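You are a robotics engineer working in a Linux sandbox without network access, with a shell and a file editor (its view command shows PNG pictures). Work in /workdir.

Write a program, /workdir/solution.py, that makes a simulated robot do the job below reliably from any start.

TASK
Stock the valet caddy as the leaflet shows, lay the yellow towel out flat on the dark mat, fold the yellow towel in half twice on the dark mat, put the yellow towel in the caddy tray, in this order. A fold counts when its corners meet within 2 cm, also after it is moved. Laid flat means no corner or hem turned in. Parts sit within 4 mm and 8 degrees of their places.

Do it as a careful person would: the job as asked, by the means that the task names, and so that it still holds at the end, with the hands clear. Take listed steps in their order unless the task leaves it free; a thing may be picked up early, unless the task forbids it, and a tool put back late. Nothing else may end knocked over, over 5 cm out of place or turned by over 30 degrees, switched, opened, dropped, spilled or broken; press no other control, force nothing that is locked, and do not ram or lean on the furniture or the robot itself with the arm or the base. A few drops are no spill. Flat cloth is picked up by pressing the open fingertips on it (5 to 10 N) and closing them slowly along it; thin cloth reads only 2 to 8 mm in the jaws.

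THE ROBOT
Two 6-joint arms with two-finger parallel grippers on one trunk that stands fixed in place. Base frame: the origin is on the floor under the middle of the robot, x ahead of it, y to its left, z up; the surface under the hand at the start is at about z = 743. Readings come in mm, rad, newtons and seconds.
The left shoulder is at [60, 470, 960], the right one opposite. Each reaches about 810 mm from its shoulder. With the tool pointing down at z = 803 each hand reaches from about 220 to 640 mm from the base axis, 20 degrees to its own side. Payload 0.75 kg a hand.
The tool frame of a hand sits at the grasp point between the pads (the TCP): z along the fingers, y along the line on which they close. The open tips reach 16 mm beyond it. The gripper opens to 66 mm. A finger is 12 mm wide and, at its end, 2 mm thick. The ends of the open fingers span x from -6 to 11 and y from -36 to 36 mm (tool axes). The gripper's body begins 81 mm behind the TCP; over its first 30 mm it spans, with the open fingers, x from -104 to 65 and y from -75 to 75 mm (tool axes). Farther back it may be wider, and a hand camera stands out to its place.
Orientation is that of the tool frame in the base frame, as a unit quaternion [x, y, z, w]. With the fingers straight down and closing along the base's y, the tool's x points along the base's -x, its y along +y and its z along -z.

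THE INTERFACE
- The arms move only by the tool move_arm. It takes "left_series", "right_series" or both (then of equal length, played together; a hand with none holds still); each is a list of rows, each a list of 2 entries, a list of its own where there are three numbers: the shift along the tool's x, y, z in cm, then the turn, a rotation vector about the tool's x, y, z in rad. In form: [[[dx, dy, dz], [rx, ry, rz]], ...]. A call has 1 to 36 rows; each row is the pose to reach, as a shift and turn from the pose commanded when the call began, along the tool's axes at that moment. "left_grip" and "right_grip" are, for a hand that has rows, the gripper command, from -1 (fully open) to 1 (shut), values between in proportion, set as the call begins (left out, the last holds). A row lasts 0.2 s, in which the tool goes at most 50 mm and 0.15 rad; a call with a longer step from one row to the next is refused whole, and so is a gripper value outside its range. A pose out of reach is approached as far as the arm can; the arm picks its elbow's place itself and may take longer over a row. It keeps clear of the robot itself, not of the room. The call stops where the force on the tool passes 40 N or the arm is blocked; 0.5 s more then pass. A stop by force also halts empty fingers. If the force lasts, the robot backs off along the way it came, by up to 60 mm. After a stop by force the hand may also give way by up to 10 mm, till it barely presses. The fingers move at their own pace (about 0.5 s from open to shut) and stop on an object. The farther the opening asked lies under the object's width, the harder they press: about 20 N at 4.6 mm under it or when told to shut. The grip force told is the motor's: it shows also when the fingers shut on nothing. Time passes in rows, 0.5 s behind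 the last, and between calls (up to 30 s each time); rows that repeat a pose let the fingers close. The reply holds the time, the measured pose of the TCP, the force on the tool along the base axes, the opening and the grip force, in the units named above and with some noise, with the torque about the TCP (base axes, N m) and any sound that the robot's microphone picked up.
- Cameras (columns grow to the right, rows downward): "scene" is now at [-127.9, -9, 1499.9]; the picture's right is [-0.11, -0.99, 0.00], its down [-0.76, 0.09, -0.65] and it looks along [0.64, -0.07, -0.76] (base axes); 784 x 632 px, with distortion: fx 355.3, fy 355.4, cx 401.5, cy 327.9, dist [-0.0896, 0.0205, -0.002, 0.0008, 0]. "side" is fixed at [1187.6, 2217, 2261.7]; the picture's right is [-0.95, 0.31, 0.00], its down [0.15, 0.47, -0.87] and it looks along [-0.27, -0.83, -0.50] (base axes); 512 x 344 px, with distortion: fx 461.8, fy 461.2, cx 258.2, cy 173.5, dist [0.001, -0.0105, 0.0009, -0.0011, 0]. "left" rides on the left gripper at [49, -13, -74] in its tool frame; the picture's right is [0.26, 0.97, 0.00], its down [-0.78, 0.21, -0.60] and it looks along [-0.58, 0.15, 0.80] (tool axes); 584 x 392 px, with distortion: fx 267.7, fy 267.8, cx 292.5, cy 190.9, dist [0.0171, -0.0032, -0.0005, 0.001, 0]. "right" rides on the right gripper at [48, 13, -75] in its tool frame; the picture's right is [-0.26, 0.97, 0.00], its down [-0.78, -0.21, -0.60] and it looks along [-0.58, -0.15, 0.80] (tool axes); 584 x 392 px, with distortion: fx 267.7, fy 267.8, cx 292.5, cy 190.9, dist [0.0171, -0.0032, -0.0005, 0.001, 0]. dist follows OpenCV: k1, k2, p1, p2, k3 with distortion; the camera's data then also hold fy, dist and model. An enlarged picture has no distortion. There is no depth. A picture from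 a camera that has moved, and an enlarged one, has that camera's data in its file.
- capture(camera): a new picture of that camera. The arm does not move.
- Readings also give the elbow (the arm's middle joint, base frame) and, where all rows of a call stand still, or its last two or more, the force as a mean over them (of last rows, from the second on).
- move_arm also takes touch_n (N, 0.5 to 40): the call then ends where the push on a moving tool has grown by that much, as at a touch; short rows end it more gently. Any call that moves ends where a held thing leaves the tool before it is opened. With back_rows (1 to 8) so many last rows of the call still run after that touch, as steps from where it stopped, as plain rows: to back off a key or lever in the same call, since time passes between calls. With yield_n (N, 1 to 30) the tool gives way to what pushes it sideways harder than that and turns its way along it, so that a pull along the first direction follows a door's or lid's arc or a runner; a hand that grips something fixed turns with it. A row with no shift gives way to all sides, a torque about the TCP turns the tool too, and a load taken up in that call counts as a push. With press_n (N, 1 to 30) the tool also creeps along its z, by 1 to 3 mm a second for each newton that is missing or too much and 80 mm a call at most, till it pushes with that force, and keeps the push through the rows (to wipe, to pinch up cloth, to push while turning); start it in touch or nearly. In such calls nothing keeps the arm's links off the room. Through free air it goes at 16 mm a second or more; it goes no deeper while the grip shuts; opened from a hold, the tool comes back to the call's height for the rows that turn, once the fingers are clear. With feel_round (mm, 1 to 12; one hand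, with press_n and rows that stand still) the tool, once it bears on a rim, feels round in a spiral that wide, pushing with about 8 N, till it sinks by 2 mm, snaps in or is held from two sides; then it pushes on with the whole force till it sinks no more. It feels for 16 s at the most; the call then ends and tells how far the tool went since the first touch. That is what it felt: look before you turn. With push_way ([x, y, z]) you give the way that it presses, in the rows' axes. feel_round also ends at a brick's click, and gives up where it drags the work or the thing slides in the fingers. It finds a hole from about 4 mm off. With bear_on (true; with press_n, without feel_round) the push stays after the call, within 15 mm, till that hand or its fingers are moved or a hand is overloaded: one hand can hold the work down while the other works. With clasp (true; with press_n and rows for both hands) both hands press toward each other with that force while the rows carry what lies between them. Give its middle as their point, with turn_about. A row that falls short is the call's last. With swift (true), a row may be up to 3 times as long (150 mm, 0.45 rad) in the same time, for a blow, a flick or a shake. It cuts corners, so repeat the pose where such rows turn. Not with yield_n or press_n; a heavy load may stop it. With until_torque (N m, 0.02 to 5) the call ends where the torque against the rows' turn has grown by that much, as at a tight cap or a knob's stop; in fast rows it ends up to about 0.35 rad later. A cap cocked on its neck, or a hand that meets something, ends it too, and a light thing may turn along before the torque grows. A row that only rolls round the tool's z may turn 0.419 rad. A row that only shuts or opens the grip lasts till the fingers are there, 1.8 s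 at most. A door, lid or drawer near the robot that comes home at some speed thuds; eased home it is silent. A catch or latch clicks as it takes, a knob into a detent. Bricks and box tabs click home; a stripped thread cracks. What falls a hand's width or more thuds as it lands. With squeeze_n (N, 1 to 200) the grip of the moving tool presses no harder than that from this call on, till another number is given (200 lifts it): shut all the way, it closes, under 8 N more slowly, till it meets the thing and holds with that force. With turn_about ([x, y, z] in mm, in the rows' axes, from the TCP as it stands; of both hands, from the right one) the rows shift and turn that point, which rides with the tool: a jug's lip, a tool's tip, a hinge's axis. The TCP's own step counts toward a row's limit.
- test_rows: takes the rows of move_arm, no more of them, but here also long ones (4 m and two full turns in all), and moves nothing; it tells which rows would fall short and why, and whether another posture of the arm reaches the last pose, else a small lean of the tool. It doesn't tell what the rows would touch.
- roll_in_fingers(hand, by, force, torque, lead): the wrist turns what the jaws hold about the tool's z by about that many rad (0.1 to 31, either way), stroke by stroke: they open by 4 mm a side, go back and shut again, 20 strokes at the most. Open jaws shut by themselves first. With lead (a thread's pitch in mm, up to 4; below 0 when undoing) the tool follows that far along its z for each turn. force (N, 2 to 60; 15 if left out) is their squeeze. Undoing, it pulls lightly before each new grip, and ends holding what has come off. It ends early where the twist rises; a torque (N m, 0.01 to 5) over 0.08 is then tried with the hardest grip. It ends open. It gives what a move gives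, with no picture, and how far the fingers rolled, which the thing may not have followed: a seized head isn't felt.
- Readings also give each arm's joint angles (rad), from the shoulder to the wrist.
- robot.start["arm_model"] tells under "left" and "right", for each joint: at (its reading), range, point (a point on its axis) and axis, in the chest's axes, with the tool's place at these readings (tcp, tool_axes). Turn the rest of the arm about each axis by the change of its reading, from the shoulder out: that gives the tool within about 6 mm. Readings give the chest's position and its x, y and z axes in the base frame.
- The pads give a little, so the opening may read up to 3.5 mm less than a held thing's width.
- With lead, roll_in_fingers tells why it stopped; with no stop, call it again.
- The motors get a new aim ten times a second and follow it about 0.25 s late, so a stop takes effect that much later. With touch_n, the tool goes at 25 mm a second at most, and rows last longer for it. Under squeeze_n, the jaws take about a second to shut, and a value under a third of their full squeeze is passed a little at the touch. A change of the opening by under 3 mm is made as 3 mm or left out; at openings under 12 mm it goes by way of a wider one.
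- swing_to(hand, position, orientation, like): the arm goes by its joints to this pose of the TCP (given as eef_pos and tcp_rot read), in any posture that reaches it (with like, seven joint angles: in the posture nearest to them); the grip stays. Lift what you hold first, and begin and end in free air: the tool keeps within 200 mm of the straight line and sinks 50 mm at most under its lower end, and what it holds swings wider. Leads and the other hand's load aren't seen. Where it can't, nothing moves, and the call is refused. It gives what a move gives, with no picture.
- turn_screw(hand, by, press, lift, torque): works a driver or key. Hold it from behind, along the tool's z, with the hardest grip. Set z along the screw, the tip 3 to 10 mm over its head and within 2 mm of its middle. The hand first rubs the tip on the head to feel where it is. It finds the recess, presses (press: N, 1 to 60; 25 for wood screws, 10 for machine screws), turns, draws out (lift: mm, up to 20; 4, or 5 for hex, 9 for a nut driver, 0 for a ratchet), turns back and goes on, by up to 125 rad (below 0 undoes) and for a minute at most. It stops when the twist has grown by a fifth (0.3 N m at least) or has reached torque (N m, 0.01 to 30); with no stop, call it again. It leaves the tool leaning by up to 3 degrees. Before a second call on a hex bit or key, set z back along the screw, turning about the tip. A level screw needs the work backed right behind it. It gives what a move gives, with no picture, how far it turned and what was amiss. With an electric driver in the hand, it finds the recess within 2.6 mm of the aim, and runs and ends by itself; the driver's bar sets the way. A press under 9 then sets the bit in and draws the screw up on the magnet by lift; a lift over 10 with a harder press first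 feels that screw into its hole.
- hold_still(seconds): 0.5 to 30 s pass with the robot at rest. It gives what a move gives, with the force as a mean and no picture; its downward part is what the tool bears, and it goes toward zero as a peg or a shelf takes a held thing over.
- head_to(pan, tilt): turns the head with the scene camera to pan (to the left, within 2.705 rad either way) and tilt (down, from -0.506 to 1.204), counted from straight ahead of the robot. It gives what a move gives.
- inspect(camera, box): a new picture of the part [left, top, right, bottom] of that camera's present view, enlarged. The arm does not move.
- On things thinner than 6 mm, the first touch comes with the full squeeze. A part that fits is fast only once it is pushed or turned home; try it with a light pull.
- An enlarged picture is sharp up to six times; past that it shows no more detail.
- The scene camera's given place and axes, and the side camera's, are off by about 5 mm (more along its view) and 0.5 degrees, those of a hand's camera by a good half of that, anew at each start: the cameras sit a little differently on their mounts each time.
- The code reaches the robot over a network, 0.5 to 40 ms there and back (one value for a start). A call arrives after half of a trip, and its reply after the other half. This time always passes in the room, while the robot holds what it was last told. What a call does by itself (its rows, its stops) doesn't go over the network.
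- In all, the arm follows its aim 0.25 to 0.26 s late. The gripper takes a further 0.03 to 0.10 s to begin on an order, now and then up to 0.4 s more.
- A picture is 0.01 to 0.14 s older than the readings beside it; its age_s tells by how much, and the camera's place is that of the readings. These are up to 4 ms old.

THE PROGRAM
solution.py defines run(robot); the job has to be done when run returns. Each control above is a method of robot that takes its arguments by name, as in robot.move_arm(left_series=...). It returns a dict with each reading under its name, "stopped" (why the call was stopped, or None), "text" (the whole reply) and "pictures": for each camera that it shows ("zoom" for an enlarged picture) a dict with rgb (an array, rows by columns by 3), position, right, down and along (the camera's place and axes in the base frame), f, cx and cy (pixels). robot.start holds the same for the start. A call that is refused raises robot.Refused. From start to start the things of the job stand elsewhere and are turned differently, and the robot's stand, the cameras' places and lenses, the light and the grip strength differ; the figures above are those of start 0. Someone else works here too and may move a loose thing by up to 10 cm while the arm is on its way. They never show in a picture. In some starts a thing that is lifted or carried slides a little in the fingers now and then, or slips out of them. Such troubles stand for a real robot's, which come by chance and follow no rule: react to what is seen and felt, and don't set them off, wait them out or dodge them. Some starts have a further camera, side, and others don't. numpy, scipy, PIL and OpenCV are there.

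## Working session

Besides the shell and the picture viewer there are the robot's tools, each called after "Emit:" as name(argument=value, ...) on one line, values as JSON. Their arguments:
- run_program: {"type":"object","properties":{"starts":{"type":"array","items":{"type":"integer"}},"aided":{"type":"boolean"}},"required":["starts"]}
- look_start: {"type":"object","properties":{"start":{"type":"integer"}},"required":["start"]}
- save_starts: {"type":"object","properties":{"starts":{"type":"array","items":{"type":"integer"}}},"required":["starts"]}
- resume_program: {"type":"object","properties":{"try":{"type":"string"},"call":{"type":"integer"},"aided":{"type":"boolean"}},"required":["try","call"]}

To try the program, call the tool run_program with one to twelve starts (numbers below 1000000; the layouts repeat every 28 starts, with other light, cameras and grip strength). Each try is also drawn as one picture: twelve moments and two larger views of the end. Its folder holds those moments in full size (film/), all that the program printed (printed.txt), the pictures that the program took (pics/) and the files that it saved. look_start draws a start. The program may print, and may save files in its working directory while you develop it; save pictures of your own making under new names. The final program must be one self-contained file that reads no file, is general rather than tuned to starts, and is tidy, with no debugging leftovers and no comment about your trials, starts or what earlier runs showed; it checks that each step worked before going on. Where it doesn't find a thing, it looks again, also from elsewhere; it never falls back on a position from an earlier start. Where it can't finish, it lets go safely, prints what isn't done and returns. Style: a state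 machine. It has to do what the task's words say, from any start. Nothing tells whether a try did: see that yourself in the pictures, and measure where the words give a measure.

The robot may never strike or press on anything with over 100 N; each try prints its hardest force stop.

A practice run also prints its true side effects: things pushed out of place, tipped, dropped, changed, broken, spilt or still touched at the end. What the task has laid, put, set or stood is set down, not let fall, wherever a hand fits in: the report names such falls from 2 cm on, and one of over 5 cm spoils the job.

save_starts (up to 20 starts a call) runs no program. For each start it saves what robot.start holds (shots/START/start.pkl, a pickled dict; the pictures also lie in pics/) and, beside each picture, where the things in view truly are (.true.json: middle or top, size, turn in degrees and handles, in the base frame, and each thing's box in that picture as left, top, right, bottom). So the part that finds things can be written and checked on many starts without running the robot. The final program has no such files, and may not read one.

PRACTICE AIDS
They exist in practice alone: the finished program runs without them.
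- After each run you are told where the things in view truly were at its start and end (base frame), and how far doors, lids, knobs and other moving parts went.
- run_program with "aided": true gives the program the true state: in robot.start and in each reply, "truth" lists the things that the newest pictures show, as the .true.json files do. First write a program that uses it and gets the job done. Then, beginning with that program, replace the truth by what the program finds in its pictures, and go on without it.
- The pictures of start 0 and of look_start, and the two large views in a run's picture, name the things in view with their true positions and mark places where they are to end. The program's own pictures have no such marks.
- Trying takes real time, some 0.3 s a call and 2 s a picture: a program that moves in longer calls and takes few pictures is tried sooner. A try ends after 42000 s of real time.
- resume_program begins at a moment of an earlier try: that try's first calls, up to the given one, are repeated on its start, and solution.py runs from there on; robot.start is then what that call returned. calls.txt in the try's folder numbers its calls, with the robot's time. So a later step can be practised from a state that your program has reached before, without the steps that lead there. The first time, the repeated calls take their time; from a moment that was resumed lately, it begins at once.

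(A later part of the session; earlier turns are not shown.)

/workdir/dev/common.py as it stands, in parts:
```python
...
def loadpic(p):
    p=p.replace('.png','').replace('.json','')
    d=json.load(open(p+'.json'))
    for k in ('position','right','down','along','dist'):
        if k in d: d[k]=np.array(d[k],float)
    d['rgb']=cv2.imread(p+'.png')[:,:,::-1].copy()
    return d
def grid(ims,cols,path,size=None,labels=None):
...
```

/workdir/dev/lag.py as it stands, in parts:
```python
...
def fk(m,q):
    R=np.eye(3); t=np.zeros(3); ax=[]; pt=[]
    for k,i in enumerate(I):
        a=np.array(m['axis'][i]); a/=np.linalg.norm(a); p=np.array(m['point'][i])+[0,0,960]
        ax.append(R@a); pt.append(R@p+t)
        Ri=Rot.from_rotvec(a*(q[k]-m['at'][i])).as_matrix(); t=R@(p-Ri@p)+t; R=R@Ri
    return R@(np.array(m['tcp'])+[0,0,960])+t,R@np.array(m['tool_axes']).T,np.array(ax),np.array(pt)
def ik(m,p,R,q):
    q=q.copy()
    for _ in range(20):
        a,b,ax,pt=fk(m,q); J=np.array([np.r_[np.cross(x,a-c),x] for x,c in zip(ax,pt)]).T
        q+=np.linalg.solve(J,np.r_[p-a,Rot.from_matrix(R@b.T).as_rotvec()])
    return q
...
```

```bash
cd /workdir; R=$(ls -d runs/*start1 | tail -1); cat $R/log.txt | cut -c1-420; python3 -c "
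import sys; sys.path.insert(0,'dev')
from common import *
fs=sorted(glob.glob('$R/pics/*.png'))[5:]
grid([loadpic(f)['rgb'] for f in fs],3,'view/a.png',(584,400),[f[-12:] for f in fs])
"
```

```text
[3 9s 11r] arrive err [3.  3.2 9.1] pos [403.0, -126.8, 809.1] [0.5, 0.8, 2.7] [ 0.4 -0.2 -0.4]
[4 10s 12r] 1s err [3.1 3.4 8.2] pos [403.1, -126.6, 808.2] [1.1, 1.0, 3.2] [ 0.4 -0.2 -0.4]
[5 14s 15r] 4s err [3.1 3.4 8.2] pos [403.1, -126.6, 808.2] [0.8, 0.7, 3.1] [ 0.4 -0.2 -0.4]
[6 15s 16r] down err [2.2 2.7 7.9] pos [402.2, -127.3, 804.9] [2.3, 0.5, 2.4] [ 0.4 -0.2 -0.4]
[7 15s 17r] down err [2.5 2.5 8.1] pos [402.5, -127.5, 802.1] [1.5, -0.4, 3.8] [ 0.4 -0.2 -0.3]
[8 16s 18r] down err [2.5 2.7 8.2] pos [402.5, -127.3, 799.2] [0.5, 0.6, 2.8] [ 0.4 -0.2 -0.3]
[9 17s 19r] down err [1.6 1.9 7.9] pos [401.6, -128.1, 795.9] [0.9, 0.9, 3.1] [ 0.4 -0.2 -0.3]
[10 18s 19r] up err [1.5 1.9 4.8] pos [401.5, -128.1, 795.8] [-1.7, -1.8, 1.5] [ 0.4 -0.2 -0.3]
[11 18s 20r] up err [0.8 0.9 1.5] pos [400.8, -129.1, 795.5] [-0.9, -1.6, 0.8] [ 0.2  0.1 -0.3]
[12 19s 21r] up err [ 0.1  0.1 -1.4] pos [400.1, -129.9, 795.6] [0.4, 1.2, -0.5] [ 0.   0.3 -0.3]
[13 20s 21r] up err [-1.1 -0.6 -4.4] pos [398.9, -130.6, 795.6] [0.5, -0.1, -1.6] [-0.3  0.6 -0.3]
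[14 20s 22r] up err [-2.1 -1.9 -7.6] pos [397.9, -131.9, 795.4] [0.7, 0.6, -2.6] [-0.6  0.9 -0.3]
[15 21s 23r] up err [ -3.1  -2.8 -10.1] pos [396.9, -132.8, 795.9] [-1.0, -2.2, -2.8] [-0.9  1.2 -0.3]
[16 22s 23r] up err [ -3.4  -3.1 -13. ] pos [396.6, -133.1, 796.0] [1.0, 1.1, -4.1] [-1.   1.3 -0.3]
[17 22s 24r] up err [ -4.3  -3.9 -15.8] pos [395.7, -133.9, 796.2] [1.2, 0.5, -4.5] [-1.3  1.6 -0.3]
[18 23s 25r] out err [ -4.3  -3.7 -13.2] pos [397.1, -132.3, 798.8] [-0.8, -0.9, -4.2] [-1.1  1.4 -0.3]
[19 24s 26r] out err [ -4.   -3.6 -11. ] pos [398.8, -130.8, 801.0] [-1.1, -1.1, -3.4] [-1.   1.3 -0.3]
[20 25s 26r] out err [-3.4 -3.1 -8.6] pos [400.8, -128.9, 803.4] [-2.1, -2.8, -2.4] [-0.8  1.  -0.3]
[21 25s 27r] out err [-2.5 -2.1 -5.2] pos [403.2, -126.4, 806.8] [-4.3, -3.9, -2.7] [-0.5  0.8 -0.3]
[22 26s 28r] in err [-0.7 -0.3 -4.8] pos [403.5, -126.1, 807.2] [-0.4, 0.1, -1.1] [-0.4  0.7 -0.3]
[23 27s 28r] in err [-1.3 -0.8 -6.8] pos [401.5, -128.0, 805.2] [6.1, 5.5, -0.7] [-0.8  1.  -0.3]
[24 27s 29r] in err [-1.5 -1.  -9.1] pos [399.9, -129.6, 802.9] [6.4, 5.7, -2.1] [-0.9  1.2 -0.3]
[25 28s 30r] in err [ -2.4  -2.3 -12.5] pos [397.6, -132.3, 799.5] [8.1, 7.4, -3.2] [-1.2  1.5 -0.3]
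[26 29s 31r] in err [ -3.2  -2.8 -12.3] pos [395.4, -134.2, 799.7] [7.6, 8.0, -2.5] [-1.2  1.5 -0.3]
[27 30s 31r] in err [ -2.9  -2.7 -12.1] pos [394.3, -135.5, 799.9] [8.2, 6.8, -2.9] [-1.2  1.5 -0.3]
[28 30s 32r] tan err [ -2.7  -3.2 -12.1] pos [393.1, -134.6, 799.9] [5.9, 6.0, -2.4] [-1.2  1.5 -0.1]
[29 31s 33r] tan err [ -2.1  -3.4 -12.1] pos [392.2, -133.4, 799.9] [7.2, 5.5, -2.9] [-1.1  1.4 -0.1]
[30 32s 33r] tan err [ -1.7  -3.3 -12.2] pos [391.2, -131.9, 799.8] [5.6, 6.5, -3.2] [-1.   1.3 -0.1]
[31 32s 34r] -tan err [ -3.3  -1.5 -12.4] pos [391.0, -131.5, 799.6] [7.2, 7.5, -4.0] [-1.   1.3 -0.1]
[32 33s 34r] -tan err [ -3.9  -0.8 -12.4] pos [391.9, -132.2, 799.6] [7.3, 6.3, -3.6] [-1.   1.3 -0.1]
[33 34s 35r] -tan err [ -3.5  -1.3 -12.5] pos [393.7, -134.1, 799.5] [6.7, 7.0, -3.7] [-1.   1.3 -0.1]
[34 34s 36r] -tan err [ -4.3  -0.5 -12.3] pos [394.3, -134.7, 799.7] [6.8, 6.8, -4.5] [-1.   1.3 -0.1]
[35 35s 37r] up err [ -3.5  -3.1 -17.1] pos [396.5, -133.1, 842.9] [-0.2, 0.4, -4.3] [-1.3  1.6 -0.1]
[36 38s 39r] slow down err [2.  2.1 8.3] pos [402.0, -127.9, 808.3] [-0.2, 1.3, 3.1] [ 0.6 -0.2 -0.1]
[37 41s 41r] stopped stopped in row 12 (right hand): the force on the tool changed by as much as was asked; the commanded pose now lies on the row's line, as far along as the tool got
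[37 41s 41r] touch err [0. 0. 0.] pos [402.0, -127.9, 759.3] [0.4, 0.0, 5.1] [ 0.4 -0.1  0.3]
[40 43s 44r] still err [0. 0. 0.] pos [402.0, -127.9, 759.3] [1.2, 0.4, 5.1] [ 0.4 -0.1  0.3]
[41 45s 46r] press err [0. 0. 0.] pos [402.4, -127.6, 759.3] [-3.6, -4.0, 10.1] [ 0.5 -0.3  0.6]
[41 45s 46r] ['time: 44.9', "right joints allow a turn about the tool's z of: [2.967, -2.967]", 'head pan, tilt: [0.017, 0.787]']
[42 48s 48r] press shut err [0. 0. 0.] pos [399.1, -121.5, 759.2] [-9.1, -4.2, 10.9] [ 1.2 -0.4  0.1]
[44 49s 50r] up50 err [ -0.1 -11.8 -26.1] pos [399.0, -133.3, 783.1] [0.8, 0.5, -4.4] [-0.7  1.  -0.1]
[51 65s 74r] stopped stopped in row 23 (left hand): the force on the tool changed by as much as was asked; the commanded pose now lies on the row's line, as far along as the tool got
[51 65s 74r] left pos [555.4, 265.5, 761.6] F [2.7, -1.4, 5.5] w 66.0 g 0.0
[53 68s 88r] left pos [555.4, 265.4, 762.6] F [6.4, -3.3, 5.7] w 7.5 g 26.9
[55 72s 111r] left pos [548.0, 273.0, 1068.7] F [-4.9, 2.5, -2.2] w 4.8 g 32.8 {'name': 'yellow towel', 'centre': [538.0, 271.0, 1025.0], 'corners': [[450.0, 296.0, 936.0], [448.0, 282.0, 972.0], [578.0, 203.0, 957.0], [624.0, 289.0, 983.0]], 'top_z': 1087.0, 'own_corners': [[529.0, 278.0, 1035.0], [620.0, 260.0, 929.0], [596.0, 267.0, 1060.0], [450.0, 296.0, 936.0]], 'lies_open': 0.14}
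[58 73s 122r] left pos [548.0, 273.0, 1068.5] F [-4.8, 1.3, -0.3] w 4.8 g 32.8 {'name': 'yellow towel', 'centre': [538.0, 271.0, 1025.0], 'corners': [[452.0, 295.0, 935.0], [450.0, 282.0, 971.0], [577.0, 204.0, 956.0], [622.0, 290.0, 982.0]], 'top_z': 1086.0, 'own_corners': [[529.0, 278.0, 1034.0], [615.0, 264.0, 927.0], [597.0, 267.0, 1060.0], [452.0, 295.0, 935.0]], 'lies_open': 0.14}
```

View /workdir/view/a.png

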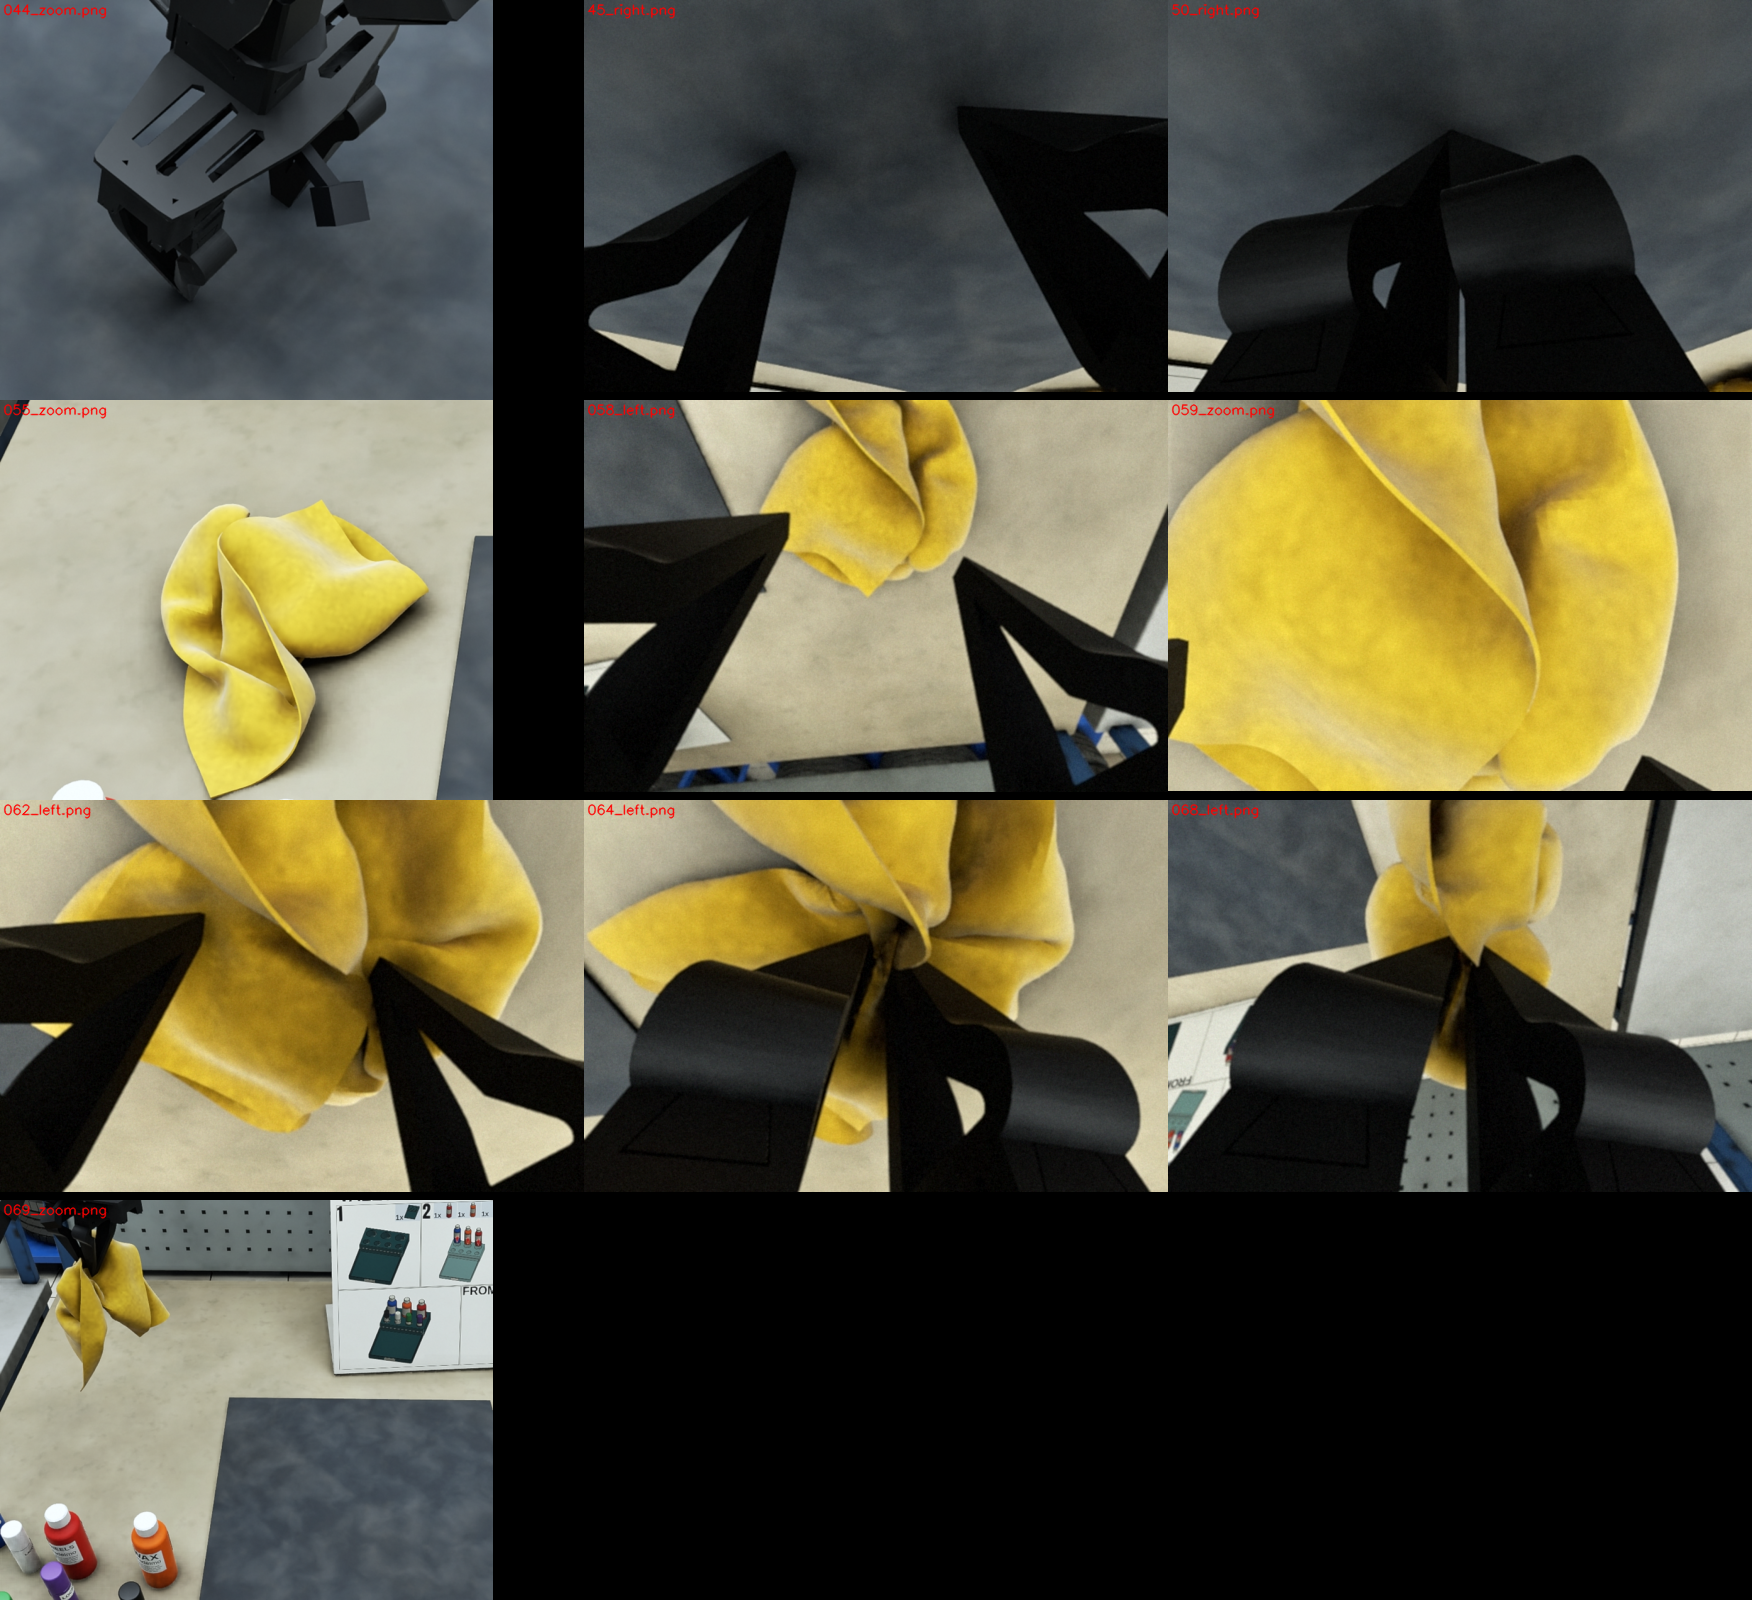

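```bash
cd /workdir; python3 -c "
import pickle
L=pickle.load(open('runs/010_start1/log.pkl','rb'))
for n in (51,53,55):
    r=L[n]['read']; print(n,r['stopped'],[l for l in r['text'].split('\n') if not l.startswith(('left_','chest','right','head'))],[k for k in r if not k.startswith(('left_','chest','right','head'))])
"; tail -8 runs/010_start1/calls.txt
```

```text
51 stopped in row 23 (left hand): the force on the tool changed by as much as was asked; the commanded pose now lies on the row's line, as far along as the tool got ['time: 64.7', "left joints allow a turn about the tool's z of: [2.967, -2.967]", "stopped in row 23 (left hand): the force on the tool changed by as much as was asked; the commanded pose now lies on the row's line, as far along as the tool got"] ['stopped', 'text', 'time', "left joints allow a turn about the tool's z of", 'stopped in row 23 (left hand)']
53 None ['time: 67.6', "left joints allow a turn about the tool's z of: [2.967, -2.967]"] ['stopped', 'text', 'time', "left joints allow a turn about the tool's z of"]
55 None ['time: 71.5', 'left hand out of reach, approached as far as the arm can: row 16 (row 16: the arm is stretched; short by 18.0 mm and 0.0 rad)', "left joints allow a turn about the tool's z of: [2.967, -2.967]"] ['stopped', 'text', 'time', 'left hand out of reach, approached as far as the arm can', "left joints allow a turn about the tool's z of"]
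51 64.7 s move_arm
52 64.7 s capture
53 67.6 s move_arm
54 67.6 s capture
55 71.5 s move_arm
56 73.1 s hold_still
57 73.1 s capture
58 73.1 s inspect
```

```bash
cd /workdir; cat > dev/lag2.py <<'EOF'
from lag import *
L=pickle.load(open('runs/010_start1/log.pkl','rb')); h='right'; M=L[0]['read']['arm_model'][h]; pc=None
for e in L[3:37]:
    r=e['read']; q=np.array(r[h+'_joint angles'])[list(I)]; p,R=e['cmd'][h]
    q=ik(M,np.array(r[h+'_eef_pos']),Rot.from_quat(r[h+'_tcp_rot']).as_matrix(),q)
    qc=ik(M,p,R,q); a,b,ax,pt=fk(M,q); J=np.array([np.r_[np.cross(x,a-c)/1000,x] for x,c in zip(ax,pt)]).T
    if pc is not None and (e['n']%2==0 or e['n']>33): print(e['n'],'dcmd',((qc-pc)*1000).round(0)[[0,1,2,4]],'lag',((qc-q)*1000).round(0),'tau',(J.T@np.r_[r[h+'_contact_force'],r[h+'_torque']]).round(1)[[0,1,2,4]])
    pc=qc
EOF
python3 dev/lag2.py
```

```text
4 dcmd [ 0.  0.  0. -0.] lag [  1.   6.  21.  -4. -19.  -5.] tau [-0.  -1.6 -1.2 -0.1]
6 dcmd [ 0.  6.  1. -7.] lag [  1.   9.  14.  -4. -15.  -5.] tau [-0.6 -1.2 -1.1 -0.2]
8 dcmd [ 0.  6.  1. -7.] lag [  1.   9.  15.  -4. -16.  -3.] tau [ 0.  -1.2 -0.7  0.1]
10 dcmd [-0. -6. -1.  7.] lag [ 1.  7.  6. -4. -5. -3.] tau [-0.  -0.5  0.4  0.3]
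12 dcmd [-0. -6. -1.  7.] lag [ 1. -5.  3. -4. -2. -2.] tau [ 0.3 -0.2 -0.5 -0.5]
14 dcmd [-0. -6. -1.  7.] lag [  1. -16.   1.  -4.  -3.  -3.] tau [-0.1  0.9  0.1 -0.4]
16 dcmd [-0. -5. -2.  7.] lag [  1. -27.   0.  -4.  -2.  -3.] tau [ 0.   1.5  0.2 -0.5]
18 dcmd [  0.   6. -11.   5.] lag [  1. -25.  -4.  -5.  -1.  -2.] tau [-0.   2.   1.3  0. ]
20 dcmd [  0.   6. -11.   5.] lag [  1. -15.  -5.  -3.  -2.  -3.] tau [-0.2  1.5  1.6  0.5]
22 dcmd [-0. -6. 11. -5.] lag [  1. -14.   8.  -4.  -8.  -3.] tau [ 0.2  0.5  0.3 -0. ]
24 dcmd [-0. -6. 11. -5.] lag [  1. -26.  14.  -5. -14.  -2.] tau [-0.2 -0.1 -2.3 -1.5]
26 dcmd [-0. -6. 11. -5.] lag [  1. -29.   7.  -4. -11.  -3.] tau [ 0.1 -0.4 -3.2 -2. ]
28 dcmd [ 4.  0. -0.  0.] lag [  2. -29.   7.  -4. -11.   3.] tau [ 0.  -0.  -2.3 -1.5]
30 dcmd [ 4.  0. -0.  0.] lag [  4. -29.   5.  -4.  -6.   5.] tau [ 0.3  0.4 -2.1 -1.5]
32 dcmd [-4. -0.  0. -0.] lag [ -3. -30.   7.  -4.  -6.  -2.] tau [-0.4  0.3 -2.5 -1.8]
34 dcmd [-4.  0. -0.  0.] lag [ -4. -29.   7.  -4.  -6.  -4.] tau [ 0.   0.7 -2.3 -1.8]
35 dcmd [  4. -65. -63. 128.] lag [  1. -33.  -5.  -4.   3.   1.] tau [ 0.2  1.8  0.9 -0.3]
36 dcmd [   0.   99.   48. -146.] lag [  2.  13.   9.  -5. -11.   3.] tau [ 0.5 -1.4 -0.9  0. ]
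```

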